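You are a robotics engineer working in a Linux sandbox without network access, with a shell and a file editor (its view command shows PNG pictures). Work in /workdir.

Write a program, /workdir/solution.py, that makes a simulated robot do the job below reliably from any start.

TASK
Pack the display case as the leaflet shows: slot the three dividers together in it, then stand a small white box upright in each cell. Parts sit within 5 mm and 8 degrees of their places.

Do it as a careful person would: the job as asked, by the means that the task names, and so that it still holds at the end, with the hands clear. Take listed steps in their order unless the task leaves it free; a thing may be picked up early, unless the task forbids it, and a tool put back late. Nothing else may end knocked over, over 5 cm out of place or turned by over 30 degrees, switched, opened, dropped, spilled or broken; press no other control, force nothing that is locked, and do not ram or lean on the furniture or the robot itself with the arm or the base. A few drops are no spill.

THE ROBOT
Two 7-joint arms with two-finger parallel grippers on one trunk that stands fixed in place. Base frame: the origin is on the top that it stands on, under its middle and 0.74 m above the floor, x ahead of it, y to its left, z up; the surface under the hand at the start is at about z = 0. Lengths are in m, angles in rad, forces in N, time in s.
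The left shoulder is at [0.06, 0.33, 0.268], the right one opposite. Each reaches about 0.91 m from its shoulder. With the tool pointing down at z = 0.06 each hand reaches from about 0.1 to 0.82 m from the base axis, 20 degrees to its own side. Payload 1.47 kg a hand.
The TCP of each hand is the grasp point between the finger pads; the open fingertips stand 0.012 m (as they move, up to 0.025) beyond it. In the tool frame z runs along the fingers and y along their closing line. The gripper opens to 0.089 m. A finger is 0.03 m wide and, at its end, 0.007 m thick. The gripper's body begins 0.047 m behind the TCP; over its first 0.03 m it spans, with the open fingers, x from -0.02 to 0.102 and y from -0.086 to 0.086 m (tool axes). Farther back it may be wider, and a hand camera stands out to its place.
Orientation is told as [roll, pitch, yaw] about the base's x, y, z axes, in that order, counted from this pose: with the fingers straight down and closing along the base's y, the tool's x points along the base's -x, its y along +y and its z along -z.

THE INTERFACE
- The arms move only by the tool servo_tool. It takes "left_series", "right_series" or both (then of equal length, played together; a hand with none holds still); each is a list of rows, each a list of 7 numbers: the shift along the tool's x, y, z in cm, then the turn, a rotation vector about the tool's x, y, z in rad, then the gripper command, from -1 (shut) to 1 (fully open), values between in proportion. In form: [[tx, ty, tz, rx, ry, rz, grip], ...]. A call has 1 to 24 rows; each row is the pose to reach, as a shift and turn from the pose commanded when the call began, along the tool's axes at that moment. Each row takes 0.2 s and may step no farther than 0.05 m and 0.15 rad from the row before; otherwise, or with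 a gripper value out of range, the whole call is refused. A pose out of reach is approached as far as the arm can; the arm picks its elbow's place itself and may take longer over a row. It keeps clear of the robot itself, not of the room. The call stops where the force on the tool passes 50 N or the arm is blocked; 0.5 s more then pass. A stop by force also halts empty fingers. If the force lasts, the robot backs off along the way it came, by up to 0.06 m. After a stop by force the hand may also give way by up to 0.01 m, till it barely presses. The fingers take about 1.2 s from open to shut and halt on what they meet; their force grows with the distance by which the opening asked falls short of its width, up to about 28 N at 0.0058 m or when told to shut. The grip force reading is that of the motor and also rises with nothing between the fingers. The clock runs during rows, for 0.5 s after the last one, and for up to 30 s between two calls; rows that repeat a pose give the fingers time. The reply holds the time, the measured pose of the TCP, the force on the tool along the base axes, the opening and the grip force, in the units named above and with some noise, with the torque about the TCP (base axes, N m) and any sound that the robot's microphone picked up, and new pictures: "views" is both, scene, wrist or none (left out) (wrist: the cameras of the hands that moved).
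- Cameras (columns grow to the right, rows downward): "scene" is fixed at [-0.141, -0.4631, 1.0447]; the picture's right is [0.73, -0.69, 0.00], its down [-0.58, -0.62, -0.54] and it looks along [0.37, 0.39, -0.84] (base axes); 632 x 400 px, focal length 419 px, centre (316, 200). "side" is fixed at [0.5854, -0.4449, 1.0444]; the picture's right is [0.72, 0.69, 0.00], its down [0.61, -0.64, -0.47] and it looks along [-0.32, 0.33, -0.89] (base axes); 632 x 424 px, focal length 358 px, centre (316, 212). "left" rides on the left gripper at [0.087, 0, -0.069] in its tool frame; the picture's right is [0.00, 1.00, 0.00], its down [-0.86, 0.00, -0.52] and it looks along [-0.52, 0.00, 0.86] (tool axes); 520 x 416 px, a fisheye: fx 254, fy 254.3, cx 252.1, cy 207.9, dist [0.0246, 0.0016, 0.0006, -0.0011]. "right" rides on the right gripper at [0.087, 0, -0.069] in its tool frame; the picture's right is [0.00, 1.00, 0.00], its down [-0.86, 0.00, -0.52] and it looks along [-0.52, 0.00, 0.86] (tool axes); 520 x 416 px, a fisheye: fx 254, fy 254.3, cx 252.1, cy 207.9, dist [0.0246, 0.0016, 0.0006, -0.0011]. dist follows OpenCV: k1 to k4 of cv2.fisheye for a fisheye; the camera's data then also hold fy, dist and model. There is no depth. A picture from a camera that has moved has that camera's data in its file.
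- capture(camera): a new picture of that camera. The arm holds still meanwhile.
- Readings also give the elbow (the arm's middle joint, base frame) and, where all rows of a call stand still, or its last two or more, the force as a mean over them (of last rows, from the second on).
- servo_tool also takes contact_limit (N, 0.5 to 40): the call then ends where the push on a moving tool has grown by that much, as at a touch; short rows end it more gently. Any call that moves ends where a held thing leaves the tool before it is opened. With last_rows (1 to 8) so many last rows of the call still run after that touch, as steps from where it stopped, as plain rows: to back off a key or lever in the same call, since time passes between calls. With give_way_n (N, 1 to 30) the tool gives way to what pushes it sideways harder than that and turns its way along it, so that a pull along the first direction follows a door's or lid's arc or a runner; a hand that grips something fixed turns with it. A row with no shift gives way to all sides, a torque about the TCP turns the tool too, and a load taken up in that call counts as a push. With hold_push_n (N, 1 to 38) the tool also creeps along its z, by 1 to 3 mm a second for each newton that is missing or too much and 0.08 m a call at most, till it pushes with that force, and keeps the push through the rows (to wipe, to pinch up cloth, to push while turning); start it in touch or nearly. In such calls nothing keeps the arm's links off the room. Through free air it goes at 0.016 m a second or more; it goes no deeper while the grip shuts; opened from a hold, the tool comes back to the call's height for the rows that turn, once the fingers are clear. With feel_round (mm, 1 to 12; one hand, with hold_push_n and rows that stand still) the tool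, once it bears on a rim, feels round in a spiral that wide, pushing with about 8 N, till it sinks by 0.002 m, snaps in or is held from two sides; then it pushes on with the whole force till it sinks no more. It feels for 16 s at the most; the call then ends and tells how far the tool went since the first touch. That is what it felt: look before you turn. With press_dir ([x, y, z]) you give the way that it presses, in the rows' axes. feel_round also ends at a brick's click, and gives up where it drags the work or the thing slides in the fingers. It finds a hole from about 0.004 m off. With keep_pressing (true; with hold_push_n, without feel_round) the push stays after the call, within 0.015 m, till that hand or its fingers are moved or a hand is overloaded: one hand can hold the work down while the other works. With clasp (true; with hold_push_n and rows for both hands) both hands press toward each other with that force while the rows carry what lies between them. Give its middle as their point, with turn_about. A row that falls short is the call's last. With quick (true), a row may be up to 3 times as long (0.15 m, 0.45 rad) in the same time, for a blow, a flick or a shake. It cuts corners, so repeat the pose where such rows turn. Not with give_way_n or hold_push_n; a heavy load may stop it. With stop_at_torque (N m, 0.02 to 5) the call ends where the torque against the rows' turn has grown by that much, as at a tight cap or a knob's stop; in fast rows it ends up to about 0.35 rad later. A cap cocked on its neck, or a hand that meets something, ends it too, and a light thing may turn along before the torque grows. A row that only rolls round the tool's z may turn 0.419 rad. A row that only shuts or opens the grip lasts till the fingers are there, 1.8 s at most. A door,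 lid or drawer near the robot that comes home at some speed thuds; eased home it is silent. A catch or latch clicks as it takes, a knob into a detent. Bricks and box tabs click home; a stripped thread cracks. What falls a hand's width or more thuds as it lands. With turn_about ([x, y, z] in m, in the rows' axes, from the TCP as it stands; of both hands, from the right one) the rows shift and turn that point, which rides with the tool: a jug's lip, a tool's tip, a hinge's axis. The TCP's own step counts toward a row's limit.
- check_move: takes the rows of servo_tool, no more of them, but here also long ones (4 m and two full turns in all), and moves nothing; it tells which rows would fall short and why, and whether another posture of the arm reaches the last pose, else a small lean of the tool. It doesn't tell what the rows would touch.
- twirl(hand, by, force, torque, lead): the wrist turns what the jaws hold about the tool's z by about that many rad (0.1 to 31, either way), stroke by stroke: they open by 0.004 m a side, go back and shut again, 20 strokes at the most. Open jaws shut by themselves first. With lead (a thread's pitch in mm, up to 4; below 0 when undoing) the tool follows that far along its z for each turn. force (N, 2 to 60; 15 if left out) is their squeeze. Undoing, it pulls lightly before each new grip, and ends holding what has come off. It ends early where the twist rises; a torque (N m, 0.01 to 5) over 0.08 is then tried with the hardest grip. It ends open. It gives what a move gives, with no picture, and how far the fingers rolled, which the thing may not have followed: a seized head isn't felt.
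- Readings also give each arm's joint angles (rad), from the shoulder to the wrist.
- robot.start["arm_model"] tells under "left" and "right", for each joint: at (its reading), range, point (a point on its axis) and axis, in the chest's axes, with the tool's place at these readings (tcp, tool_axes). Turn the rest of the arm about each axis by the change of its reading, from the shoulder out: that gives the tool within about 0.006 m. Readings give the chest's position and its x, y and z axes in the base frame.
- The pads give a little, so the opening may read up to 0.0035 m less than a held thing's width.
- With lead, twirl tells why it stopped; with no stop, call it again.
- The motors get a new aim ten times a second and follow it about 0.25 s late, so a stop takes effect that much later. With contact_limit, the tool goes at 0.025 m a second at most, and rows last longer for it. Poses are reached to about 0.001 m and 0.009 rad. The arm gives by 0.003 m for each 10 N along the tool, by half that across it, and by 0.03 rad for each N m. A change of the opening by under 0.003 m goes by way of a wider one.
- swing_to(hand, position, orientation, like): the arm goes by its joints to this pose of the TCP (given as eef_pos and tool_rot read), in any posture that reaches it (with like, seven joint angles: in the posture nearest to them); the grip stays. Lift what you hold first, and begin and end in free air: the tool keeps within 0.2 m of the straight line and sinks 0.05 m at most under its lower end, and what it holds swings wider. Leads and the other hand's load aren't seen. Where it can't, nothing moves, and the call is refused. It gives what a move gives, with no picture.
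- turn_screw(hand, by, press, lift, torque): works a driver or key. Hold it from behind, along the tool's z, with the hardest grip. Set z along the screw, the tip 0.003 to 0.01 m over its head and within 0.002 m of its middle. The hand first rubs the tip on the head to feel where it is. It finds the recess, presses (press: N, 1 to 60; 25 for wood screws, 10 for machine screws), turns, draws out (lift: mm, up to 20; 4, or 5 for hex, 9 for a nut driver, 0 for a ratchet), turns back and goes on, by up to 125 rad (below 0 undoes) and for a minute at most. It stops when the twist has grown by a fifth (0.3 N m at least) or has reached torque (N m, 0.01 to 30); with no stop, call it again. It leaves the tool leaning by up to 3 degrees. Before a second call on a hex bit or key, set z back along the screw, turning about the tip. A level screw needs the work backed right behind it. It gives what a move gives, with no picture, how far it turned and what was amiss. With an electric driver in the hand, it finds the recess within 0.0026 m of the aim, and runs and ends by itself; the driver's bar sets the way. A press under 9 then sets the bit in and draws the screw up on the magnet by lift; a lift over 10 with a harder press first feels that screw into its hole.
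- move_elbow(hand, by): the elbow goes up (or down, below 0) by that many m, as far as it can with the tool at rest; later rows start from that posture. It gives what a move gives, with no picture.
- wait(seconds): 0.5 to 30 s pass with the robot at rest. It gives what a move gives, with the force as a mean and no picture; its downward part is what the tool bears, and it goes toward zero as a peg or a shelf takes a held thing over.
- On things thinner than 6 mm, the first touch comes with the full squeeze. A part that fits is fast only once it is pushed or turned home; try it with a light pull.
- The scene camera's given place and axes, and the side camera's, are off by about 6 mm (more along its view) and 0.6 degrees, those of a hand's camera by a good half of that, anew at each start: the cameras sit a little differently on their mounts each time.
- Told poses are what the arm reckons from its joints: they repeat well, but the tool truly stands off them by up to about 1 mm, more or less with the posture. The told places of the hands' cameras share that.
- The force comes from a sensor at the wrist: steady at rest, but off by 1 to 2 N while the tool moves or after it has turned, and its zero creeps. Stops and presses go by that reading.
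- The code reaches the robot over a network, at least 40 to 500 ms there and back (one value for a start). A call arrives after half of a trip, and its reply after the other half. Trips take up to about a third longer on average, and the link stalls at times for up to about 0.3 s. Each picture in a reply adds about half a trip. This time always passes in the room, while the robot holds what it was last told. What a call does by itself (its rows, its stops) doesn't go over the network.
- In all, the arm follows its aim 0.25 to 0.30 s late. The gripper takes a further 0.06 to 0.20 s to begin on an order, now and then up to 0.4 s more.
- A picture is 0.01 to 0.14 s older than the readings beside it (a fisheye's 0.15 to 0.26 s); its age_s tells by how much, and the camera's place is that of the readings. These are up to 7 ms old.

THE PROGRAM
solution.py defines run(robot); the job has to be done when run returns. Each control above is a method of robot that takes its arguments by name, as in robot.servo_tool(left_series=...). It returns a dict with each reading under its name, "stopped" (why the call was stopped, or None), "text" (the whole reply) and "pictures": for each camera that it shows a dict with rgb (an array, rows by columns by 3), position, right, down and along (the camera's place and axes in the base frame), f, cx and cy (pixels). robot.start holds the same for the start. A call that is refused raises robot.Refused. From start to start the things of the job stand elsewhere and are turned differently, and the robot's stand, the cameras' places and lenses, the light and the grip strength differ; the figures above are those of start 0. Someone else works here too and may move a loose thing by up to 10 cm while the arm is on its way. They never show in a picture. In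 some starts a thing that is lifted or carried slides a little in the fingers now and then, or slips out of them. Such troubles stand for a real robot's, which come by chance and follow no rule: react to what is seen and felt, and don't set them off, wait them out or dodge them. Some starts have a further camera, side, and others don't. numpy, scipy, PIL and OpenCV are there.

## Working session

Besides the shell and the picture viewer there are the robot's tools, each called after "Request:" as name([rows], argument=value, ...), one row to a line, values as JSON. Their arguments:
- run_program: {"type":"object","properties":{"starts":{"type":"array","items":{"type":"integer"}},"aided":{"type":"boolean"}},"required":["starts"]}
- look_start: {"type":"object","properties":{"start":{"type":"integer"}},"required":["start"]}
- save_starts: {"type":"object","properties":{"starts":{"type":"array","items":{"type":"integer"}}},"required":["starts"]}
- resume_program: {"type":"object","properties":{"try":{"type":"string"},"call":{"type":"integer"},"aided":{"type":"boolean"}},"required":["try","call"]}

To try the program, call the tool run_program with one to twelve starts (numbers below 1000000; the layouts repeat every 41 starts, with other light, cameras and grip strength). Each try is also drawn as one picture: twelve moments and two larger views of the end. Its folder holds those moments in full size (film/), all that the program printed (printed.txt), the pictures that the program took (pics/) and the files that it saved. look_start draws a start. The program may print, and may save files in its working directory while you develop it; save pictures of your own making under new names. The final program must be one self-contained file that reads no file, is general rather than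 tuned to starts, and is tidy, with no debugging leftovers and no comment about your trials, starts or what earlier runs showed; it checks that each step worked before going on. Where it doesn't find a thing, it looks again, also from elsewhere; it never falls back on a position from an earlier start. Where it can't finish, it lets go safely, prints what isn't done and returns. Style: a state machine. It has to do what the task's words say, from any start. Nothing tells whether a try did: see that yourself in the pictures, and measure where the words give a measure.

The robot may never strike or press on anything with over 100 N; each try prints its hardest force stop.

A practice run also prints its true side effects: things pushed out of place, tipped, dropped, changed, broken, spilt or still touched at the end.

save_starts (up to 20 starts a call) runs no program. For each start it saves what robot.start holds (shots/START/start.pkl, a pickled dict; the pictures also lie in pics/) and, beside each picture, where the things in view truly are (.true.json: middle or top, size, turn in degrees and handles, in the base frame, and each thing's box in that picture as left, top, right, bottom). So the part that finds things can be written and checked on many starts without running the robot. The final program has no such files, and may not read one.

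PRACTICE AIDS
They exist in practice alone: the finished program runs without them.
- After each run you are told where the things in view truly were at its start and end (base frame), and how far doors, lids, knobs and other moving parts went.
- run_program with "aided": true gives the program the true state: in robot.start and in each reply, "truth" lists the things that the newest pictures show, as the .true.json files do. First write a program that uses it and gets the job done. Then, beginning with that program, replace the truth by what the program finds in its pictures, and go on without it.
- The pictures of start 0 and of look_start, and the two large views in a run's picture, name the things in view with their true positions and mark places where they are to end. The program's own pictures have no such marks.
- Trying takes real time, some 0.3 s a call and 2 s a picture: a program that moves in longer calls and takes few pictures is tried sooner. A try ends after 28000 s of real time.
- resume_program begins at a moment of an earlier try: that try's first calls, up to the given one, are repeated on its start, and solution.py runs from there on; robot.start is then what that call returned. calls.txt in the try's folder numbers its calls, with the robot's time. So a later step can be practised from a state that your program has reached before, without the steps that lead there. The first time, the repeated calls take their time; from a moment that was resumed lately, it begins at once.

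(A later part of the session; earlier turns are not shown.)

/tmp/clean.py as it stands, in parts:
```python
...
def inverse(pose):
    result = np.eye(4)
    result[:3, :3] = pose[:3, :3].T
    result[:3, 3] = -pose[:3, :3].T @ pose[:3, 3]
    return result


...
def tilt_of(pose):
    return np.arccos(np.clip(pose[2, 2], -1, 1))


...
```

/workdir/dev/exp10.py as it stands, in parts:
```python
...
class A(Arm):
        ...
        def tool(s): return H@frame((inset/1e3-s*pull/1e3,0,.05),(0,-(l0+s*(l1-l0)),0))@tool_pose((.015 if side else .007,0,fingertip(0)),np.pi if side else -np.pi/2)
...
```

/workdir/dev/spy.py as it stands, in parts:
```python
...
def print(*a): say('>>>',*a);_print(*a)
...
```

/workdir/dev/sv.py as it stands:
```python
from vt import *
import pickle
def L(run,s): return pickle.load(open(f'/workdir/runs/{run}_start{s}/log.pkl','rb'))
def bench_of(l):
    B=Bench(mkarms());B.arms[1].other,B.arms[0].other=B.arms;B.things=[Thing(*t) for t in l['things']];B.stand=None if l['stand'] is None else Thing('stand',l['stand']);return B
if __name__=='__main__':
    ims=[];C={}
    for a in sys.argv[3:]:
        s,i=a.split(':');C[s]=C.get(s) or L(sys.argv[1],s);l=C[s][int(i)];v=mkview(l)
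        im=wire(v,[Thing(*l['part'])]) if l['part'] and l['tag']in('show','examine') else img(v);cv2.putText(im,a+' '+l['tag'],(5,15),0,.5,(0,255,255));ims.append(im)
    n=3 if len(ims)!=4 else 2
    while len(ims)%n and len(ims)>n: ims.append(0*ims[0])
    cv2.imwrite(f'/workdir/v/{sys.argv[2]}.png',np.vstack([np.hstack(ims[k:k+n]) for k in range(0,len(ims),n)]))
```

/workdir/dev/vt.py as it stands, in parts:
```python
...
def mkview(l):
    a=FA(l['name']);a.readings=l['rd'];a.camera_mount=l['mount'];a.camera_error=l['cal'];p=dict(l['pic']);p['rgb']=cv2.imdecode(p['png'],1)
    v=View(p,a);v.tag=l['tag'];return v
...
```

Request:
run_program(starts=[136,137,138,139,140,141,142,143,144,145,146,147], aided=true)

```text
start 136: the program ran to its end; ended at 1120 s after 604 calls; force stops 0; side effects: none; picture: runs/049_start136/film.png
truly, at the start (base frame, m): short divider middle [0.178, 0.255, 0.052], turned -98.0 degrees; long divider middle [0.24, 0.247, 0.052], turned -98.0 degrees; long divider middle [0.301, 0.238, 0.052], turned -98.0 degrees; small white box middle [0.092, -0.148, 0.058], turned -55.0 degrees; small white box middle [0.116, -0.524, 0.058], turned 153.0 degrees; small white box middle [0.409, -0.377, 0.058], turned 84.0 degrees; small white box middle [0.211, -0.412, 0.058], turned 16.0 degrees; small white box middle [0.281, -0.288, 0.058], turned -170.0 degrees; small white box middle [0.394, -0.563, 0.058], turned 40.0 degrees; leaflet middle [0.534, -0.063, 0.133], turned -89.0 degrees; display case middle [0.285, -0.05, 0.04], turned -90.0 degrees
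truly, at the end (base frame, m): short divider middle [0.286, -0.05, 0.047], turned 0.0 degrees; long divider middle [0.314, -0.049, 0.047], turned -90.0 degrees; long divider middle [0.171, -0.052, 0.038], turned -90.0 degrees; small white box middle [0.459, 0.44, 0.058], turned 0.0 degrees; small white box middle [0.116, -0.524, 0.058], turned 153.0 degrees; small white box middle [0.54, -0.401, 0.058], turned -180.0 degrees; small white box middle [0.211, -0.412, 0.058], turned 16.0 degrees; small white box middle [0.5, 0.281, 0.058], turned -180.0 degrees; small white box middle [0.394, -0.563, 0.058], turned 40.0 degrees; display case middle [0.286, -0.049, 0.04], turned -90.0 degrees
Setback: the short divider is not in the fingers, which stand 0 mm apart
Setback: the long divider is not in the fingers, which stand 0 mm apart

start 137: the program ran to its end; ended at 1099 s after 710 calls; force stops 0; side effects: spine divider is still touched; picture: runs/049_start137/film.png
truly, at the start (base frame, m): short divider middle [0.197, 0.463, 0.052], turned -117.0 degrees; long divider middle [0.252, 0.435, 0.052], turned -117.0 degrees; long divider middle [0.307, 0.406, 0.052], turned -117.0 degrees; small white box middle [0.11, -0.121, 0.058], turned 77.0 degrees; small white box middle [0.255, -0.374, 0.058], turned -99.0 degrees; small white box middle [0.3, -0.161, 0.058], turned 45.0 degrees; small white box middle [0.349, -0.309, 0.058], turned 75.0 degrees; small white box middle [0.441, -0.103, 0.058], turned -94.0 degrees; small white box middle [0.449, -0.308, 0.058], turned 96.0 degrees; leaflet middle [0.616, 0.156, 0.133], turned -86.0 degrees; display case middle [0.285, 0.1, 0.04], turned -90.0 degrees; divider stand middle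 [0.252, 0.435, 0.015], turned -117.0 degrees; marker pen middle [0.62, -0.47, 0.009], turned -25.0 degrees
truly, at the end (base frame, m): short divider middle [0.332, -0.031, 0.294], turned -29.0 degrees; long divider middle [0.252, 0.435, 0.052], turned -117.0 degrees; long divider middle [0.307, 0.407, 0.052], turned -117.0 degrees; small white box middle [0.11, -0.121, 0.058], turned 77.0 degrees; small white box middle [0.255, -0.374, 0.058], turned -99.0 degrees; small white box middle [0.3, -0.161, 0.058], turned 45.0 degrees; small white box middle [0.349, -0.309, 0.058], turned 75.0 degrees; small white box middle [0.441, -0.103, 0.058], turned -94.0 degrees; small white box middle [0.449, -0.308, 0.058], turned 96.0 degrees; display case middle [0.284, 0.1, 0.054], turned -90.0 degrees; leaflet middle [0.616, 0.156, 0.133], turned -86.0 degrees
Setback: the short divider has slid in the fingers
Setback: the short divider does not go in
Setback: the short divider does not go in
Setback: the short divider does not go in
Setback: the short divider does not go in
Setback: the short divider does not go in
Setback: the short divider does not go in
Setback: the short divider does not go in

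start 138: the program ran to its end; ended at 1058 s after 602 calls; force stops 0; side effects: cocktail box is still touched; picture: runs/049_start138/film.png
truly, at the start (base frame, m): short divider middle [0.281, 0.119, 0.052], turned -112.0 degrees; long divider middle [0.338, 0.096, 0.052], turned -112.0 degrees; long divider middle [0.395, 0.072, 0.052], turned -112.0 degrees; small white box middle [0.457, -0.463, 0.058], turned 178.0 degrees; small white box middle [0.065, -0.48, 0.058], turned -49.0 degrees; small white box middle [0.233, -0.455, 0.058], turned -12.0 degrees; small white box middle [0.328, -0.676, 0.058], turned -75.0 degrees; small white box middle [0.436, -0.554, 0.058], turned 16.0 degrees; small white box middle [0.112, -0.694, 0.058], turned -141.0 degrees; leaflet middle [0.592, -0.191, 0.133], turned -90.0 degrees; divider stand middle [0.338, 0.096, 0.015], turned -112.0 degrees; display case middle [0.285, -0.25, 0.04], turned -90.0 degrees; masking tape middle [0.62, 0.32, 0.013], turned -90.0 degrees
truly, at the end (base frame, m): short divider middle [0.284, -0.25, 0.047], turned 0.0 degrees; long divider middle [0.415, -0.244, 0.017], turned 90.0 degrees; long divider middle [0.313, -0.251, 0.047], turned -90.0 degrees; small white box middle [0.457, -0.463, 0.058], turned 178.0 degrees; small white box middle [0.065, -0.48, 0.058], turned -49.0 degrees; small white box middle [0.233, -0.455, 0.058], turned -12.0 degrees; small white box middle [0.328, -0.676, 0.058], turned -75.0 degrees; small white box middle [0.436, -0.554, 0.058], turned 16.0 degrees; small white box middle [0.112, -0.694, 0.058], turned -141.0 degrees; display case middle [0.284, -0.251, 0.04], turned -90.0 degrees; leaflet middle [0.592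, -0.191, 0.133], turned -90.0 degrees; marker pen middle [0.62, -0.82, 0.009], turned -25.0 degrees
Setback: the short divider is not in the fingers, which stand 0 mm apart
Setback: the long divider is not in the fingers, which stand 0 mm apart
Setback: the far long divider does not go in

start 139: the program ran to its end; ended at 1180 s after 639 calls; force stops 0; side effects: cross divider is still touched; picture: runs/049_start139/film.png
truly, at the start (base frame, m): short divider middle [0.245, 0.557, 0.052], turned -86.0 degrees; long divider middle [0.307, 0.561, 0.052], turned -86.0 degrees; long divider middle [0.369, 0.564, 0.052], turned -86.0 degrees; small white box middle [0.15, -0.134, 0.058], turned -94.0 degrees; small white box middle [0.283, -0.187, 0.058], turned -119.0 degrees; small white box middle [0.45, 0.292, 0.058], turned -104.0 degrees; small white box middle [0.297, -0.034, 0.058], turned -174.0 degrees; small white box middle [0.423, -0.109, 0.058], turned -92.0 degrees; small white box middle [0.525, -0.101, 0.058], turned -103.0 degrees; divider stand middle [0.307, 0.561, 0.015], turned -86.0 degrees; display case middle [0.285, 0.25, 0.04], turned -90.0 degrees; leaflet middle [0.633, 0.224, 0.133], turned -90.0 degrees
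truly, at the end (base frame, m): short divider middle [0.285, 0.251, 0.047], turned 0.0 degrees; long divider middle [0.305, 0.073, 0.152], turned 180.0 degrees; long divider middle [0.313, 0.251, 0.047], turned -90.0 degrees; small white box middle [0.15, -0.134, 0.058], turned -94.0 degrees; small white box middle [0.283, -0.187, 0.058], turned -119.0 degrees; small white box middle [0.45, 0.292, 0.058], turned -104.0 degrees; small white box middle [0.38, -0.319, 0.058], turned -135.0 degrees; small white box middle [0.423, -0.109, 0.058], turned -92.0 degrees; small white box middle [0.525, -0.101, 0.058], turned -103.0 degrees; display case middle [0.285, 0.251, 0.04], turned -90.0 degrees; leaflet middle [0.633, 0.224, 0.133], turned -90.0 degrees
Setback: the short divider is not in the fingers, which stand 0 mm apart
Setback: the left hand did not get hold of the short divider
Setback: the left hand did not get hold of the short divider
Setback: the short divider is not in the fingers, which stand 0 mm apart
Setback: the long divider is not in the fingers, which stand 0 mm apart

start 140: the program ran to its end; ended at 1122 s after 518 calls; force stops 0; side effects: cross divider is still touched; picture: runs/049_start140/film.png
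truly, at the start (base frame, m): short divider middle [0.195, 0.565, 0.052], turned -68.0 degrees; long divider middle [0.252, 0.588, 0.052], turned -68.0 degrees; long divider middle [0.31, 0.611, 0.052], turned -68.0 degrees; small white box middle [0.134, -0.034, 0.058], turned -128.0 degrees; small white box middle [0.152, -0.206, 0.058], turned 104.0 degrees; small white box middle [0.255, -0.004, 0.058], turned -81.0 degrees; small white box middle [0.28, -0.171, 0.058], turned -61.0 degrees; small white box middle [0.419, -0.145, 0.058], turned 22.0 degrees; small white box middle [0.416, -0.289, 0.058], turned 15.0 degrees; leaflet middle [0.55, 0.183, 0.133], turned -99.0 degrees; divider stand middle [0.252, 0.588, 0.015], turned -68.0 degrees; display case middle [0.285, 0.25, 0.04], turned -90.0 degrees
truly, at the end (base frame, m): short divider middle [0.286, 0.251, 0.047], turned 180.0 degrees; long divider middle [0.314, 0.251, 0.047], turned 90.0 degrees; long divider middle [0.291, 0.092, 0.028], turned -180.0 degrees; small white box middle [0.134, -0.034, 0.058], turned -128.0 degrees; small white box middle [0.152, -0.206, 0.058], turned 104.0 degrees; small white box middle [0.255, -0.005, 0.058], turned -81.0 degrees; small white box middle [0.28, -0.171, 0.058], turned -61.0 degrees; small white box middle [0.419, -0.145, 0.058], turned 22.0 degrees; small white box middle [0.416, -0.289, 0.058], turned 15.0 degrees; display case middle [0.285, 0.251, 0.04], turned -90.0 degrees; leaflet middle [0.55, 0.183, 0.133], turned -99.0 degrees
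Setback: the short divider is not in the fingers, which stand 0 mm apart
Setback: the long divider is not in the fingers, which stand 0 mm apart
Setback: the long divider is not in the fingers, which stand 0 mm apart

start 141: the program ran to its end; ended at 728 s after 306 calls; force stops 0; side effects: none; picture: runs/049_start141/film.png
truly, at the start (base frame, m): short divider middle [0.155, 0.122, 0.052], turned -127.0 degrees; long divider middle [0.205, 0.085, 0.052], turned -127.0 degrees; long divider middle [0.254, 0.048, 0.052], turned -127.0 degrees; small white box middle [0.07, -0.553, 0.058], turned -54.0 degrees; small white box middle [0.305, -0.639, 0.058], turned -97.0 degrees; small white box middle [0.31, -0.482, 0.058], turned -39.0 degrees; small white box middle [0.445, -0.626, 0.058], turned -6.0 degrees; small white box middle [0.454, -0.495, 0.058], turned -59.0 degrees; small white box middle [0.431, -0.722, 0.058], turned -172.0 degrees; leaflet middle [0.613, -0.119, 0.133], turned -96.0 degrees; divider stand middle [0.205, 0.085, 0.015], turned -127.0 degrees; display case middle [0.285, -0.25, 0.04], turned -90.0 degrees
truly, at the end (base frame, m): short divider middle [0.136, -0.07, 0.016], turned -8.0 degrees; long divider middle [0.205, 0.085, 0.052], turned -127.0 degrees; long divider middle [0.255, 0.048, 0.052], turned -127.0 degrees; small white box middle [0.07, -0.553, 0.058], turned -54.0 degrees; small white box middle [0.305, -0.639, 0.058], turned -97.0 degrees; small white box middle [0.31, -0.482, 0.058], turned -39.0 degrees; small white box middle [0.445, -0.626, 0.058], turned -6.0 degrees; small white box middle [0.454, -0.495, 0.058], turned -59.0 degrees; small white box middle [0.431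, -0.722, 0.058], turned -172.0 degrees
Setback: the short divider is not in the fingers, which stand 0 mm apart
Setback: the short divider is not in the fingers, which stand 72 mm apart
No hand can get at the fallen short divider.
Not in place: the short divider, the far long divider, the near long divider, the far left box, the far right box, the near left box, the near right box, the middle left box, the middle right box.

start 142: the program ran to its end; ended at 1327 s after 548 calls; force stops 0; side effects: cross divider is still touched; picture: runs/049_start142/film.png
truly, at the start (base frame, m): short divider middle [0.178, 0.518, 0.052], turned -68.0 degrees; long divider middle [0.235, 0.542, 0.052], turned -68.0 degrees; long divider middle [0.293, 0.565, 0.052], turned -68.0 degrees; small white box middle [0.106, 0.131, 0.058], turned 15.0 degrees; small white box middle [0.092, -0.087, 0.058], turned -93.0 degrees; small white box middle [0.265, -0.058, 0.058], turned 106.0 degrees; small white box middle [0.365, -0.218, 0.058], turned -64.0 degrees; small white box middle [0.526, 0.051, 0.058], turned -79.0 degrees; small white box middle [0.525, -0.176, 0.058], turned -62.0 degrees; leaflet middle [0.566, 0.385, 0.133], turned -77.0 degrees; display case middle [0.285, 0.25, 0.04], turned -90.0 degrees; divider stand middle [0.235, 0.542, 0.015], turned -68.0 degrees
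truly, at the end (base frame, m): short divider middle [0.286, 0.251, 0.047], turned -180.0 degrees; long divider middle [0.155, 0.239, 0.017], turned -89.0 degrees; long divider middle [0.314, 0.251, 0.047], turned -90.0 degrees; small white box middle [0.26, -0.32, 0.058], turned 90.0 degrees; small white box middle [0.092, -0.087, 0.058], turned -93.0 degrees; small white box middle [0.265, -0.058, 0.058], turned 106.0 degrees; small white box middle [0.365, -0.218, 0.058], turned -64.0 degrees; small white box middle [0.526, 0.051, 0.058], turned -79.0 degrees; small white box middle [0.525, -0.176, 0.058], turned -62.0 degrees; display case middle [0.286, 0.25, 0.04], turned -90.0 degrees; divider stand middle [0.235, 0.542, 0.015], turned -68.0 degrees
Setback: the short divider is not in the fingers, which stand 0 mm apart
Setback: the short divider is not in the fingers, which stand 71 mm apart
Setback: the long divider is not in the fingers, which stand 0 mm apart
Setback: the right hand met something on its way to the long divider
Setback: the right hand met something on its way to the long divider

start 143: the program ran to its end; ended at 778 s after 357 calls; force stops 0; side effects: none; picture: runs/049_start143/film.png
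truly, at the start (base frame, m): short divider middle [0.182, 0.538, 0.052], turned -76.0 degrees; long divider middle [0.242, 0.553, 0.052], turned -76.0 degrees; long divider middle [0.303, 0.568, 0.052], turned -76.0 degrees; small white box middle [0.177, 0.038, 0.058], turned -145.0 degrees; small white box middle [0.107, -0.133, 0.058], turned 56.0 degrees; small white box middle [0.338, -0.004, 0.058], turned -95.0 degrees; small white box middle [0.306, -0.195, 0.058], turned -119.0 degrees; small white box middle [0.49, -0.012, 0.058], turned -16.0 degrees; small white box middle [0.437, -0.212, 0.058], turned 68.0 degrees; leaflet middle [0.555, 0.302, 0.133], turned -81.0 degrees; display case middle [0.285, 0.25, 0.04], turned -90.0 degrees; divider stand middle [0.242, 0.553, 0.015], turned -76.0 degrees
truly, at the end (base frame, m): short divider middle [0.284, 0.25, 0.047], turned -179.0 degrees; long divider middle [0.414, 0.293, 0.017], turned -89.0 degrees; long divider middle [0.303, 0.568, 0.052], turned -76.0 degrees; small white box middle [0.177, 0.038, 0.058], turned -145.0 degrees; small white box middle [0.107, -0.133, 0.058], turned 56.0 degrees; small white box middle [0.301, -0.04, 0.058], turned -180.0 degrees; small white box middle [0.306, -0.195, 0.058], turned -119.0 degrees; small white box middle [0.541, -0.039, 0.058], turned 0.0 degrees; small white box middle [0.437, -0.212, 0.058], turned 68.0 degrees
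Setback: the long divider is not in the fingers, which stand 0 mm apart
No hand can get at the fallen long divider.
Not in place: the far long divider, the near long divider, the far left box, the far right box, the near left box, the near right box, the middle left box, the middle right box.

start 144: the program ran to its end; ended at 874 s after 464 calls; force stops 0; side effects: cocktail box is still touched; picture: runs/049_start144/film.png
truly, at the start (base frame, m): short divider middle [0.318, 0.604, 0.052], turned -101.0 degrees; long divider middle [0.379, 0.592, 0.052], turned -101.0 degrees; long divider middle [0.44, 0.58, 0.052], turned -101.0 degrees; small white box middle [0.079, 0.119, 0.058], turned -5.0 degrees; small white box middle [0.114, -0.145, 0.058], turned -44.0 degrees; small white box middle [0.253, -0.024, 0.058], turned 161.0 degrees; small white box middle [0.385, -0.009, 0.058], turned 64.0 degrees; small white box middle [0.45, 0.277, 0.058], turned -84.0 degrees; small white box middle [0.436, -0.18, 0.058], turned -68.0 degrees; display case middle [0.285, 0.25, 0.04], turned -90.0 degrees; leaflet middle [0.607, 0.284, 0.133], turned -92.0 degrees; divider stand middle [0.379, 0.592, 0.015], turned -101.0 degrees
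truly, at the end (base frame, m): short divider middle [0.285, 0.25, 0.047], turned 180.0 degrees; long divider middle [0.313, 0.25, 0.047], turned 90.0 degrees; long divider middle [0.257, 0.25, 0.047], turned 90.0 degrees; small white box middle [0.079, 0.119, 0.058], turned -5.0 degrees; small white box middle [0.114, -0.145, 0.203], turned -44.0 degrees; small white box middle [0.253, -0.024, 0.058], turned 161.0 degrees; small white box middle [0.385, -0.009, 0.058], turned 64.0 degrees; small white box middle [0.45, 0.277, 0.058], turned -84.0 degrees; small white box middle [0.436, -0.18, 0.058], turned -68.0 degrees
Setback: the long divider is not in the fingers, which stand 0 mm apart
Setback: the long divider is not in the fingers, which stand 0 mm apart

start 145: the program ran to its end; ended at 1165 s after 583 calls; force stops 0; side effects: none; picture: runs/049_start145/film.png
truly, at the start (base frame, m): short divider middle [0.229, 0.377, 0.052], turned -63.0 degrees; long divider middle [0.285, 0.405, 0.052], turned -63.0 degrees; long divider middle [0.34, 0.434, 0.052], turned -63.0 degrees; small white box middle [0.354, -0.014, 0.058], turned 86.0 degrees; small white box middle [0.206, -0.301, 0.058], turned -50.0 degrees; small white box middle [0.275, -0.154, 0.058], turned 40.0 degrees; small white box middle [0.471, -0.335, 0.058], turned -146.0 degrees; small white box middle [0.449, -0.189, 0.058], turned -74.0 degrees; small white box middle [0.043, -0.158, 0.058], turned -170.0 degrees; leaflet middle [0.532, 0.116, 0.133], turned -89.0 degrees; display case middle [0.185, 0.1, 0.04], turned -90.0 degrees; divider stand middle [0.285, 0.405, 0.015], turned -63.0 degrees
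truly, at the end (base frame, m): short divider middle [0.185, 0.101, 0.047], turned 180.0 degrees; long divider middle [0.285, 0.405, 0.052], turned -63.0 degrees; long divider middle [0.34, 0.434, 0.052], turned -63.0 degrees; small white box middle [0.5, 0.48, 0.058], turned 135.0 degrees; small white box middle [0.206, -0.301, 0.058], turned -50.0 degrees; small white box middle [0.294, -0.489, 0.058], turned -135.0 degrees; small white box middle [0.471, -0.335, 0.058], turned -146.0 degrees; small white box middle [0.449, -0.189, 0.058], turned -74.0 degrees; small white box middle [0.34, 0.2, 0.058], turned -90.0 degrees; display case middle [0.186, 0.101, 0.04], turned -90.0 degrees; leaflet middle [0.532, 0.116, 0.133], turned -89.0 degrees; divider stand middle [0.285, 0.405, 0.015], turned -63.0 degrees
Setback: the short divider is not in the fingers, which stand 0 mm apart
Setback: the left hand did not get hold of the short divider
Setback: the left hand did not get hold of the short divider
Setback: the short divider is not in the fingers, which stand 0 mm apart

start 146: the program ran to its end; ended at 1151 s after 566 calls; force stops 0; side effects: spine divider is still touched; picture: runs/049_start146/film.png
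truly, at the start (base frame, m): short divider middle [0.16, 0.588, 0.052], turned -115.0 degrees; long divider middle [0.217, 0.563, 0.052], turned -115.0 degrees; long divider middle [0.273, 0.537, 0.052], turned -115.0 degrees; small white box middle [0.116, 0.041, 0.058], turned -76.0 degrees; small white box middle [0.2, -0.174, 0.058], turned 161.0 degrees; small white box middle [0.447, 0.191, 0.058], turned -105.0 degrees; small white box middle [0.328, -0.185, 0.058], turned -86.0 degrees; small white box middle [0.314, -0.022, 0.058], turned -68.0 degrees; small white box middle [0.544, -0.029, 0.058], turned 79.0 degrees; leaflet middle [0.604, 0.302, 0.133], turned -90.0 degrees; display case middle [0.285, 0.25, 0.04], turned -90.0 degrees; divider stand middle [0.217, 0.563, 0.015], turned -115.0 degrees
truly, at the end (base frame, m): short divider middle [0.327, -0.037, 0.311], turned 152.0 degrees; long divider middle [0.217, 0.563, 0.052], turned -114.0 degrees; long divider middle [0.273, 0.537, 0.052], turned -114.0 degrees; small white box middle [0.42, 0.439, 0.058], turned -45.0 degrees; small white box middle [0.2, -0.174, 0.058], turned 161.0 degrees; small white box middle [0.38, -0.32, 0.058], turned 180.0 degrees; small white box middle [0.328, -0.185, 0.058], turned -86.0 degrees; small white box middle [0.502, -0.199, 0.058], turned -180.0 degrees; small white box middle [0.544, -0.029, 0.058], turned 79.0 degrees; display case middle [0.285, 0.25, 0.04], turned -90.0 degrees
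Setback: the short divider is not in the fingers, which stand 0 mm apart
Setback: the left hand did not get hold of the short divider
Setback: the left hand did not get hold of the short divider
Setback: the left hand did not get hold of the short divider
Setback: the left hand did not get hold of the short divider
Setback: the left hand did not get hold of the short divider
Setback: the left hand did not get hold of the short divider
Setback: the left hand did not get hold of the short divider
Setback: the left hand did not get hold of the short divider

start 147: the program ran to its end; ended at 1133 s after 602 calls; force stops 0; side effects: cocktail box is still touched; picture: runs/049_start147/film.png
truly, at the start (base frame, m): short divider middle [0.258, 0.35, 0.052], turned -116.0 degrees; long divider middle [0.314, 0.323, 0.052], turned -116.0 degrees; long divider middle [0.37, 0.296, 0.052], turned -116.0 degrees; small white box middle [0.103, -0.209, 0.058], turned 13.0 degrees; small white box middle [0.214, -0.485, 0.058], turned 57.0 degrees; small white box middle [0.3, -0.249, 0.058], turned 156.0 degrees; small white box middle [0.351, -0.425, 0.058], turned -90.0 degrees; small white box middle [0.438, -0.251, 0.058], turned -125.0 degrees; small white box middle [0.514, -0.408, 0.058], turned 35.0 degrees; leaflet middle [0.611, 0.038, 0.133], turned -91.0 degrees; display case middle [0.285, 0.0, 0.04], turned -90.0 degrees; marker pen middle [0.62, -0.57, 0.009], turned -25.0 degrees
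truly, at the end (base frame, m): short divider middle [0.286, 0.001, 0.047], turned 180.0 degrees; long divider middle [0.257, 0.001, 0.047], turned 90.0 degrees; long divider middle [0.314, 0.001, 0.047], turned -90.0 degrees; small white box middle [0.103, -0.209, 0.058], turned 13.0 degrees; small white box middle [0.214, -0.485, 0.058], turned 57.0 degrees; small white box middle [0.3, -0.249, 0.058], turned 156.0 degrees; small white box middle [0.351, -0.425, 0.058], turned -90.0 degrees; small white box middle [0.437, -0.251, 0.202], turned -125.0 degrees; small white box middle [0.514, -0.408, 0.058], turned 35.0 degrees; display case middle [0.285, 0.001, 0.04], turned -90.0 degrees; leaflet middle [0.611, 0.038, 0.133], turned -91.0 degrees; marker pen middle [0.62, -0.57, 0.009], turned -25.0 degrees
Setback: the long divider is not in the fingers, which stand 0 mm apart
Setback: the long divider is not in the fingers, which stand 0 mm apart
```

```bash
cd /workdir/dev; cp bak10/solution_046.py ../solution.py; python o5.py 049 | cut -c1-700
```

```text
136 
  lean 3 #28(277 -214 21 t64)approach #36(278 -217 18 t66)approach #44(278 -217 18 t65)approach #52(278 -215 17 t69)SHOVE[-66,0] #56(218 -221 16 t70)SHOVE[-106,1] #62(119 -230 5 t89)span #62(119 -230 5 t89)span #62(119 -230 5 t89)span PACKED 
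  lean 2 #81(172 -52 38 t33)choose PACKED DONE TIME
137 !short divider has slid in t !short divider does not go i !short divider does not go i !short divider does not go i !short divider does not go i !short divider does not go i !short divider does not go i !short divider does not go i DONE TIME
138 
  lean 1 #26(283 -100 36 t33)SHOVE[66,0] #30(331 -85 17 t70)SHOVE[66,0] #34(392 -80 15 t71)span PACKED 
  lean 0 #53(398 -245 38 t32)choose !far long divider does not g remeasure_case PACKED #83(415 -244 17 t69)approach DONE TIME
139 
  lean 3 #26(294 85 16 t71)approach #34(294 84 17 t68)SHOVE[66,0] #38(354 80 16 t72)span !left hand did not get hold !left hand did not get hold !0 mm #55(275 227 45 t86)span PACKED 
  lean 3 #74(297 85 16 t69)choose PACKED #85(296 85 17 t68)SHOVE[36,0] #89(306 75 8 t82)span DONE TIME
140 
  lean 1 #27(285 416 16 t70)SHOVE[66,0] #31(284 416 16 t71)SHOVE[36,0] #35(320 423 15 t70)SHOVE[36,-0] #39(349 430 6 t83)span PACKED 
  lean 1 #58(276 396 39 t30)pinch PACKED 
  lean 3 #77(291 92 28 t52)pinch DONE TIME
141 
  lean 1 #26(292 -85 17 t71)SHOVE[-36,-0] #30(262 -83 17 t68)SHOVE[-66,0] #34(201 -84 16 t71)SHOVE[-66,0] #38(140 -82 16 t71)span !72 mm #45(135 -71 16 t72)examine >>> No hand can get at the fallen short  #51(135 -70 16 t71)finish >>> Not in place: the short divider, the
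142 
  lean 3 #27(278 84 17 t69)approach #35(278 83 18 t66)SHOVE[-66,-0] #39(219 77 15 t71)span !71 mm #46(220 73 8 t81)span PACKED 
  lean 2 #65(171 240 37 t32)choose PACKED #76(170 240 37 t35)SHOVE[-1,66] !right hand met something on #83(154 240 17 t68)SHOVE[-0,106] !right hand met something on DONE TIME
143 PACKED 
  lean 0 #34(412 257 23 t61)approach #42(412 258 23 t60)approach #50(413 257 23 t60)SHOVE[-1,36] #54(413 294 18 t70)examine >>> No hand can get at the fallen long d #60(413 294 18 t69)finish >>> Not in place: the far long divider, 
144 PACKED 
  lean 3 #34(286 105 40 t29)pinch PACKED 
  lean 1 #53(283 416 18 t70)SHOVE[36,0] #57(319 425 8 t82)span PACKED DONE ok
145 
  lean 3 #28(189 -50 36 t33)approach #36(190 -50 37 t34)approach #44(189 -50 36 t34)approach #52(189 -51 36 t34)SHOVE[36,-0] #56(213 -65 16 t70)SHOVE[36,0] #60(244 -70 15 t71)span !left hand did not get hold !left hand did not get hold lay_aside #73(279 -95 5 t87)span !0 mm revisit PACKED DONE TIME
146 
  lean 3 #27(287 84 17 t69)approach #35(287 82 16 t68)approach #43(287 82 18 t67)approach #51(287 84 15 t72)SHOVE[106,-1] #55(388 79 15 t72)span !left hand did not get hold !left hand did not get hold !left hand did not get hold !left hand did not get hold !left hand did not get hold !left hand did not get hold !left hand did not get hold !left hand did not get hold DONE TIME
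147 PACKED 
  lean 0 #35(396 1 39 t30)choose PACKED #46(397 0 41 t28)SHOVE[-0,-66] #50(429 -56 2 t89)drag[0,160] #54(430 85 2 t89)span 
  lean 0 #66(420 -6 16 t69)SHOVE[0,106] #70(424 10 3 t88)drag[30,52] #74(451 59 1 t90)span PACKED DONE ok
```

```bash
cd /workdir/dev; sed -n '2,60p' ../runs/049_start137/out.txt | sed 's/the force on the tool change[d ]*//' | cut -c1-150 | tr -s ' '; python - <<'E'
from sv import *
print([(i,l['tag']) for i,l in enumerate(L('049','137'))][18:36])
E
```

```text
120 #17 calibrate_cameras [-1.6 1.1 -7.2 -4.9 6.7 0. -3. ] [-1.6 -1.7 -0. -1.8 0.1 -0. -5.3] [285.3 100.6 40. ] -89.89
120 #17 find_parts [] [('ca', 285, 101), ('le', 587, 152), ('sh', 197, 464), ('lo', 252, 436), ('lo', 307, 407), ('bo', 450, -308), ('bo', 441, -104),
120 #17 choose the short divider left cost 0.5 lean -0.2 off -2 [196.7 464.4] 
 hold #21 0.89 [ 0.1 0.4 -6.3 -0.7 0.1]
 stop insert row 5 (left hand): [288.2 100.2 134.2] F [-0.1, 0.3, -0.5]
 miss [0. 0.] 40.5
 stop insert row 5 (left hand): [289.1 99.8 136.2] F [-1.2, 0.1, 1.0]
 miss [-2.5 0. ] 42.4
 stop insert row 11 (left hand): [286.1 100.3 161.6] F [0.0, -0.1, -0.3]
 hold #26 -0.02 [ 0.1 0.4 -6.3 -0.7 0.1]
>>> Setback: the short divider has slid in the fingers
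244 #26 recover left -> regrasp
244 #26 regrasp left -> show
 found short divider 0.60 [331. 31. 277.] tilt 14 err [-0.1 0.4 0.1 0.3]
 corrected [ 2.7 -0.4 -24.3] [ 0.2 -3.6 -0.2] err [ 0.3 -0.5 0.1 0.3]
258 #28 show left -> hand_over
280 #28 hand_over right -> show
 found short divider 0.57 [328. -29. 300.] tilt 90 err [-1.5 -0.3 -1. 0.9]
 corrected [ 2.3 0. -0.6] [ 0. -0.3 -0. ] err [-0.9 0.8 -1. 0.9]
296 #30 show right -> hand_over
322 #30 hand_over left -> show
 found short divider 0.53 [333. 32. 300.] tilt 1 err [1. 0.1 0.9 0.2]
 corrected [-3.9 -0. -0.6] [-0. 1.4 0. ] err [1. 0.1 0.9 0.1]
339 #32 show left -> level
351 #33 level left -> bring
 stop insert row 14 (left hand): [281.7 100.6 149.2] F [0.5, 0.5, 1.2]
 miss [0. 0.] 63.4
 stop insert row 12 (left hand): [279.6 100.1 152.5] F [0.6, 0.2, 0.9]
 miss [-2.5 -0.5] 66.8
 stop insert row 13 (left hand): [283.6 102.2 152.1] F [-0.2, -0.7, 1.3]
 miss [1.5 2. ] 66.8
>>> Setback: the short divider does not go in
411 #38 recover left -> regrasp
411 #38 regrasp left -> show
 found short divider 0.52 [331. 30. 300.] tilt 2 err [1.9 0.4 1.4 1.2]
 corrected [-0.3 0.2 0.2] [-0. 0.1 0.1] err [ 1.6 -0.1 1.4 0.5]
425 #40 show left -> level
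438 #41 level left -> bring
 stop insert row 12 (left hand): [281.8 99.1 154.2] F [0.8, -0.6, 1.9]
 miss [0. 0.] 69.2
 stop insert row 6 (left hand): [278.7 98.6 127.5] F [-0.5, 0.2, 1.0]
 miss [-2.5 -1.5] 42.1
 stop insert row 5 (left hand): [283.8 97.7 131.8] F [0.3, 0.1, 0.6]
 miss [ 2.5 -1.5] 46.4
>>> Setback: the short divider does not go in
502 #46 recover left -> regrasp
502 #46 regrasp left -> show
 found short divider 0.54 [330. 30. 300.] tilt 1 err [ 0.9 0.4 0.7 -0.1]
 corrected [ 0.9 -0.1 -0.2] [-0. -0.7 0.1] err [ 0.9 0.4 0.7 -0.3]
518 #48 show left -> level
529 #49 level left -> bring
 stop insert row 5 (left hand): [284.3 99.2 133. ] F [0.2, 0.2, 0.3]
 miss [0. 0.] 47.2
 stop insert row 5 (left hand): [282.4 99.4 131.8] F [-0.6, 0.2, 2.0]
 miss [-2.5 0. ] 46.0
 stop insert row 4 (left hand): [287.4 99.7 132.7] F [0.0, -0.1, 1.6]
 miss [2.5 0. ] 46.7
>>> Setback: the short divider does not go in
600 #54 recover left -> regrasp
[(18, 'approach'), (19, 'grip'), (20, 'grip'), (21, 'lift'), (22, 'align'), (23, 'align'), (24, 'insert'), (25, 'insert'), (26, 'insert'), (27, 'show'), (28, 'show'), (29, 'show'), (30, 'show'), (31, 'show'), (32, 'show'), (33, 'level'), (34, 'align'), (35, 'align')]
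```

```bash
cd /workdir/dev; grep -A32 "#55 rescue" ../runs/049_start146/out.txt | sed 's/the force on the tool change[d ]*//' | cut -c1-150 | tr -s ' ' | grep -vE "recover|regrasp"; grep -A18 "#38 rescue" ../runs/049_start139/out.txt | sed 's/the force on the tool change[d ]*//' | cut -c1-150 | tr -s ' '| grep -vE "recover|regrasp"; grep -A22 "#60 rescue" ../runs/049_start145/out.txt | sed 's/the force on the tool change[d ]*//' | cut -c1-150 | tr -s ' '| grep -vE "recover|regrasp"; grep -n "class Hold" -A110 p4_vision.py | cut -d- -f2-
```

```text
620 #55 rescue seize right first -1 cost 3.0 slant 0.2 at [20. -9. 0.] suits False
 stop seize row 7 (right hand): [406.3 73.6 12.8] F [0.0, 0.0, 0.7]
682 #55 seize right -> lift_out
 found short divider 0.51 [335. -25. 278.] tilt 123 err [ 8.2 8.1 -13.3 40.5]
 corrected [ -2.7 -10. 19.8] [165. 0.2 0.6] err [ 8.2 8.1 -13.3 40.5]
704 #57 show right -> hand_over
>>> Setback: the left hand did not get hold of the short divider
 found short divider 0.54 [325. -32. 303.] tilt 116 err [ 5. 6.1 -9.8 33.3]
 corrected [ 2.3 -3.8 3.2] [ 6.8 3.2 -5.4] err [ 5. 6.1 -9.8 33.3]
760 #59 show right -> hand_over
 stop hand_over row 16 (left hand): [386.7 64.5 357.8] F [-0.2, 0.0, 0.1]
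>>> Setback: the left hand did not get hold of the short divider
 found short divider 0.53 [333. -27. 301.] tilt 117 err [ 7.9 9.5 -8. 34.3]
 corrected [-1. 3.6 0.5] [-1.2 1.3 -2.3] err [ 7.9 9.5 -8. 34.3]
815 #61 show right -> hand_over
 stop hand_over row 18 (left hand): [370.1 53. 367.7] F [-0.3, 0.3, -0.2]
>>> Setback: the left hand did not get hold of the short divider
 found short divider 0.54 [328. -33. 299.] tilt 117 err [ 4.5 7.5 -9.8 34.3]
 corrected [ 1.7 -1.4 -0. ] [ 0.3 -2.4 4.4] err [ 4.5 7.5 -9.8 34.3]
872 #63 show right -> hand_over
 stop hand_over row 19 (left hand): [382. 53. 351.6] F [-0.1, 0.3, -0.3]
>>> Setback: the left hand did not get hold of the short divider
 found short divider 0.49 [333. -33. 300.] tilt 117 err [ 7.8 6.3 -9.6 33.9]
400 #38 rescue seize right first -1 cost 3.8 slant 0.2 at [-60. 9. 0.] suits False
 stop seize row 6 (right hand): [412.5 74.6 13.7] F [0.0, 0.1, -0.1]
455 #38 seize right -> lift_out
 found short divider 0.45 [339. -21. 280.] tilt 123 err [ 12.5 12.7 -10. 39.6]
 corrected [ -7.5 -26.6 14.4] [164.1 -18.5 -6.6] err [ 12.5 12.7 -10. 39.6]
475 #40 show right -> hand_over
>>> Setback: the left hand did not get hold of the short divider
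 found short divider 0.48 [307. -54. 289.] tilt 65 err [-10.6 -12.2 -19.5 -15.7]
 corrected [ 12.4 -33. 25.1] [-166.8 41.1 21.3] err [-10.6 -12.2 -19.5 -15.7]
527 #42 show right -> hand_over
 stop hand_over row 19 (left hand): [252.1 23.8 412.7] F [-0.4, -0.9, 0.1]
>>> Setback: the left hand did not get hold of the short divider
 found short divider 0.46 [345. -12. 313.] tilt 76 err [1.8 4.5 1.9 0.7]
684 #60 rescue seize right first -1 cost 3.8 slant 0.2 at [-60. 9. 0.] suits False
 stop seize row 9 (right hand): [302.7 -75.6 12. ] F [0.1, 0.3, 0.3]
742 #60 seize right -> lift_out
 found short divider 0.48 [330. -22. 278.] tilt 124 err [ 4.1 12.1 -13.3 41.1]
 corrected [ 2.8 -5.4 21.3] [164.4 4. 4.4] err [ 4.1 12.1 -13.3 41.1]
762 #62 show right -> hand_over
>>> Setback: the left hand did not get hold of the short divider
 found short divider 0.48 [309. -47. 292.] tilt 116 err [-17.1 -5. -20.4 33.4]
 corrected [ 6.5 -28.8 -14. ] [ 7.2 3.2 -6.5] err [-17.1 -5. -20.4 33.4]
813 #64 show right -> hand_over
>>> Setback: the left hand did not get hold of the short divider
 found short divider 0.57 [364. -78. 283.] tilt 66 err [ 17.3 -52.8 -37.9 -16.9]
 corrected [-98.6 51.2 67.9] [164.3 60.5 34.1] err [ 17.3 -52.8 -37.9 -16.9]
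865 #66 show right -> hand_over
874 #66 hand_over right -> lay_aside
882 #66 lay_aside right -> search
900 #69 search right -> find_fallen
431:class Hold:
    """A part in the fingers, watched for sliding by comparing its pattern with the picture of the grip."""

    def __init__(self, part, grasp):
        self.part, self.grasp, self.width = part, grasp, width_in(part, grasp)

    def possible_poses(self):
        """Poses in the tool frame to which the part may have slid between the pads."""
        slides = lattice(np.arange(-3, 4) * 0.005, [0], np.arange(-2, 6) * 0.005, [0], np.arange(-20, 21) * 0.06, [0])
        return frames(slides[:, :3], slides[:, 3:]) @ inverse(self.grasp)

    def correct(self, pose):
        """Takes over a measured pose in the tool frame, as far as the pads leave the part free."""
        if self.width == CARD:
            pose = turned_about(pose[:3, 3], np.cross(pose[:3, 1], (0, np.sign(pose[1, 1]), 0))) @ pose
            pose = shifted(pose, (0, -pose[1, 3], 0))
        self.grasp = inverse(pose)

    def watch(self, view):
        """Takes note of the pattern of the part, which is upright and pinched at its top."""
        part = self.part
        part.pose = expected = view.tool @ inverse(self.grasp)
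        measure(part, view, 0.004, [], (0.002, 0.002, 0.0002))
        if apart(part.pose, expected)[0] > 0.002:   # those were edges of something behind it
            part.pose = expected
        self.grasp = self.first_grasp = inverse(part.pose) @ view.tool
        x, _, z = part.half
        near = np.sign(self.grasp[0, 0])
        held_at = near * self.grasp[0, 3]
        if part.kind == "box":
            top = np.arange(held_at - 0.03, x - BOX_ROUNDING, 0.001)
            path = np.r_[lattice(top, [z]), lattice([x], np.arange(z - 0.01, -z + 0.015, -0.003))]
            across, self.stride, self.blur = np.linspace(-0.0215, 0.0215, 24), 0.003, 1.8
        else:
            path = lattice(np.arange(max(-x, held_at - 0.07), x + 0.009, 0.001), [z])
            across, self.stride, self.blur = (-0.001, 0, 0.001), 0.0015, 0.8
        self.points = np.array([[(near * along, side, height) for side in across] for along, height in path])
        self.shown = ((np.abs(path[:, 0] - held_at + 0.003) > 0.022) | (part.kind == "box"))[:, None, None]
        self.slide = np.zeros(5)
        self.pattern = self.patterns(view.blurred(self.blur), [self.slide])[0]

    def slid(self, slide):
        """The part's pose in the tool frame after a shift (x, y, z) and a turn (y, z) round the pinch."""
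        return inverse(self.first_grasp) @ frame(slide[:3]) @ turned_about(self.first_grasp[:3, 3], (0, *slide[3:]))

    def patterns(self, view, slides):
        """For each slide the fine detail, free of shadows, that the view shows where the part would be."""
        points = np.array([carry(view.tool @ self.slid(slide), self.points.reshape(-1, 3)) for slide in slides])
        colours = view.sample(points)[0].reshape(-1, *self.points.shape) + 8
        detail = np.log(colours.sum(axis=-1, keepdims=True))
        detail -= ndimage.gaussian_filter1d(detail, 3, axis=1)
        if self.part.kind == "box":
            detail = np.concatenate([detail, 2 * pinkness(colours)[..., None]], axis=-1)
            detail -= detail.mean(axis=2, keepdims=True)
            detail -= 0.7 * ndimage.gaussian_filter1d(detail, 5, axis=1)
        return unit((np.tanh(detail / 0.3) * self.shown).reshape(len(slides), -1))

    def polish(self, view, slide, scale):
        """Gauss-Newton steps from `slide`; gives the agreement and the slide that they end with."""
        for share in (0.5, 0.5, 0.3, 0.3, 0.2, 0.2, 0.1, 0.1, 0.1, 0.1):
            probes = np.diag(scale * share)
            slopes = (self.patterns(view, slide + probes) - self.patterns(view, slide - probes)).T / 2
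            step = np.linalg.lstsq(slopes, self.pattern - self.patterns(view, [slide])[0], rcond=None)[0] @ probes
            trials = np.clip(slide + np.outer((0, 0.5, 1, 2, 4), step), *SLIDE_LIMITS)
            agreements = self.patterns(view, trials) @ self.pattern
            slide = trials[agreements.argmax()]
        return agreements.max(), slide

    def update(self, view):
        """Finds how the part now sits in the fingers; gives how well its pattern agrees with that (up to 1)."""
        view = view.blurred(self.blur)
        unmoved = self.patterns(view, [self.slide])[0] @ self.pattern
        if unmoved > 0.85:
            return unmoved
        scale = self.stride * np.array([1, 0.6, 1, 20, 15])
        slides = lattice(*[np.arange(np.ceil(low / s), high // s + 1) * s for low, high, s in zip(*SLIDE_LIMITS, scale)])
        scores = np.concatenate([self.patterns(view, chunk) @ self.pattern
                                 for chunk in np.array_split(slides, 1 + len(slides) // 200)])
        results = [(unmoved, self.slide), self.polish(view, self.slide, scale)]
        for _ in range(6):
            slide = slides[scores.argmax()]
            scores[np.all(np.abs(slides - slide) < 2.5 * scale, axis=1)] = -1
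            results.append(self.polish(view, slide, scale))

        def doubt(result):
            """A slide is believed only if it explains the picture much better; parts slide down, not along."""
            along, _, _, pitch, _ = change = result[1] - self.slide
            return np.log(1.02 - result[0]) + 0.45 * change.any() + (along / 0.006) ** 2 + (pitch / 0.2) ** 2

        agreement, self.slide = min(results, key=doubt)
        self.grasp = inverse(self.slid(self.slide))
        return agreement
```

```bash
cd /workdir/dev; export OMP_NUM_THREADS=1; python - <<'E'
from sv import *
Lg=L('049','137')
for i in range(20,37):
    l=Lg[i];T={t['name']:t for t in l['truth'] or []}
    g=lambda n:(T[n]['centre'],T[n]['yaw'],T[n]['tilt']) if n in T else None
    v=mkview(l);P=v.tool@inverse(l['grasp']) if l['grasp'] is not None and l['tag']!='show' else None
    print(i,l['tag'],'div',g('short divider'),'case',g('display case'),'believed',None if P is None else ((P[:3,3]*1e3).round(1),round(np.degrees(tilt_of(P)),1)),'tcp',(v.tool[:3,3]*1e3).round(1))
E
python sv.py 049 a 137:20 137:23 137:24 137:26 146:56 146:57; grep -n SLIDE_LIMITS p4_vision.py | head -1
```

```text
20 grip div ([0.196, 0.464, 0.052], -117.0, 0) case ([0.285, 0.1, 0.04], -90.0, 0) believed None tcp [197.4 465.5  92.8]
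21 lift div ([0.196, 0.464, 0.183], -117.0, 0) case ([0.285, 0.1, 0.04], -90.0, 0) believed (array([194.9, 463.2, 188.4]), np.float64(0.6)) tcp [197.3 465.1 229.2]
22 align div ([0.288, 0.1, 0.19], -180.0, 0) case ([0.285, 0.1, 0.04], -90.0, 0) believed (array([286.4, 100.7, 189.2]), np.float64(0.4)) tcp [289.7 100.2 236.2]
23 align div ([0.288, 0.101, 0.148], -180.0, 0) case ([0.285, 0.1, 0.04], -90.0, 0) believed (array([286.2, 101.2, 147.3]), np.float64(0.1)) tcp [289.1 100.7 194.4]
24 insert div ([0.287, 0.101, 0.088], -180.0, 0) case ([0.286, 0.101, 0.04], -90.0, 0) believed (array([285.2, 100.9,  87.5]), np.float64(0.1)) tcp [288.1 100.3 134.6]
25 insert div ([0.288, 0.1, 0.09], 180.0, 1) case ([0.286, 0.099, 0.04], -90.0, 0) believed (array([286.2, 100.3,  89.4]), np.float64(0.4)) tcp [289.4 100.  136.4]
26 insert div ([0.279, 0.101, 0.092], -180.0, 4) case ([0.28, 0.102, 0.068], -90.0, 0) believed (array([282.3, 100.6, 115.7]), np.float64(0.2)) tcp [285.3 100.  162.8]
27 show div ([0.331, 0.031, 0.277], -152.0, 14) case ([0.28, 0.102, 0.068], -90.0, 0) believed None tcp [407.5 -30.8 419.3]
28 show div ([0.331, 0.031, 0.277], -152.0, 14) case ([0.28, 0.102, 0.068], -90.0, 0) believed None tcp [335.2 -68.2 419.2]
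29 show div ([0.329, -0.029, 0.301], -46.0, 89) case ([0.28, 0.102, 0.068], -90.0, 0) believed None tcp [407.8  32.  419.3]
30 show div ([0.329, -0.029, 0.301], -46.0, 89) case ([0.28, 0.102, 0.068], -90.0, 0) believed None tcp [336.1  69.6 418.5]
31 show div ([0.332, 0.032, 0.299], 29.0, 1) case ([0.28, 0.102, 0.068], -90.0, 0) believed None tcp [407.5 -30.4 418.5]
32 show div ([0.332, 0.032, 0.299], 29.0, 1) case ([0.28, 0.102, 0.068], -90.0, 0) believed None tcp [335.8 -67.8 417.9]
33 level div ([0.333, 0.032, 0.299], 29.0, 0) case ([0.28, 0.102, 0.068], -90.0, 0) believed (array([333.5,  32.4, 299.8]), np.float64(0.2)) tcp [330.1  30.4 338.9]
34 align div ([0.284, 0.101, 0.189], 0.0, 1) case ([0.28, 0.102, 0.068], -90.0, 0) believed (array([285.2, 101. , 189.2]), np.float64(0.1)) tcp [281.2 101.  228.3]
35 align div ([0.285, 0.101, 0.146], 0.0, 1) case ([0.28, 0.102, 0.068], -90.0, 0) believed (array([285.9, 100.9, 147.2]), np.float64(0.1)) tcp [281.9 100.9 186.3]
36 insert div ([0.284, 0.101, 0.11], 1.0, 1) case ([0.283, 0.102, 0.068], -90.0, 5) believed (array([285.7, 100.5, 110.4]), np.float64(0.1)) tcp [281.7 100.4 149.5]
428:SLIDE_LIMITS = (-0.009, -0.0015, -0.024, -0.25, -0.02), (0.009, 0.0015, 0.012, 0.25, 0.02)
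```

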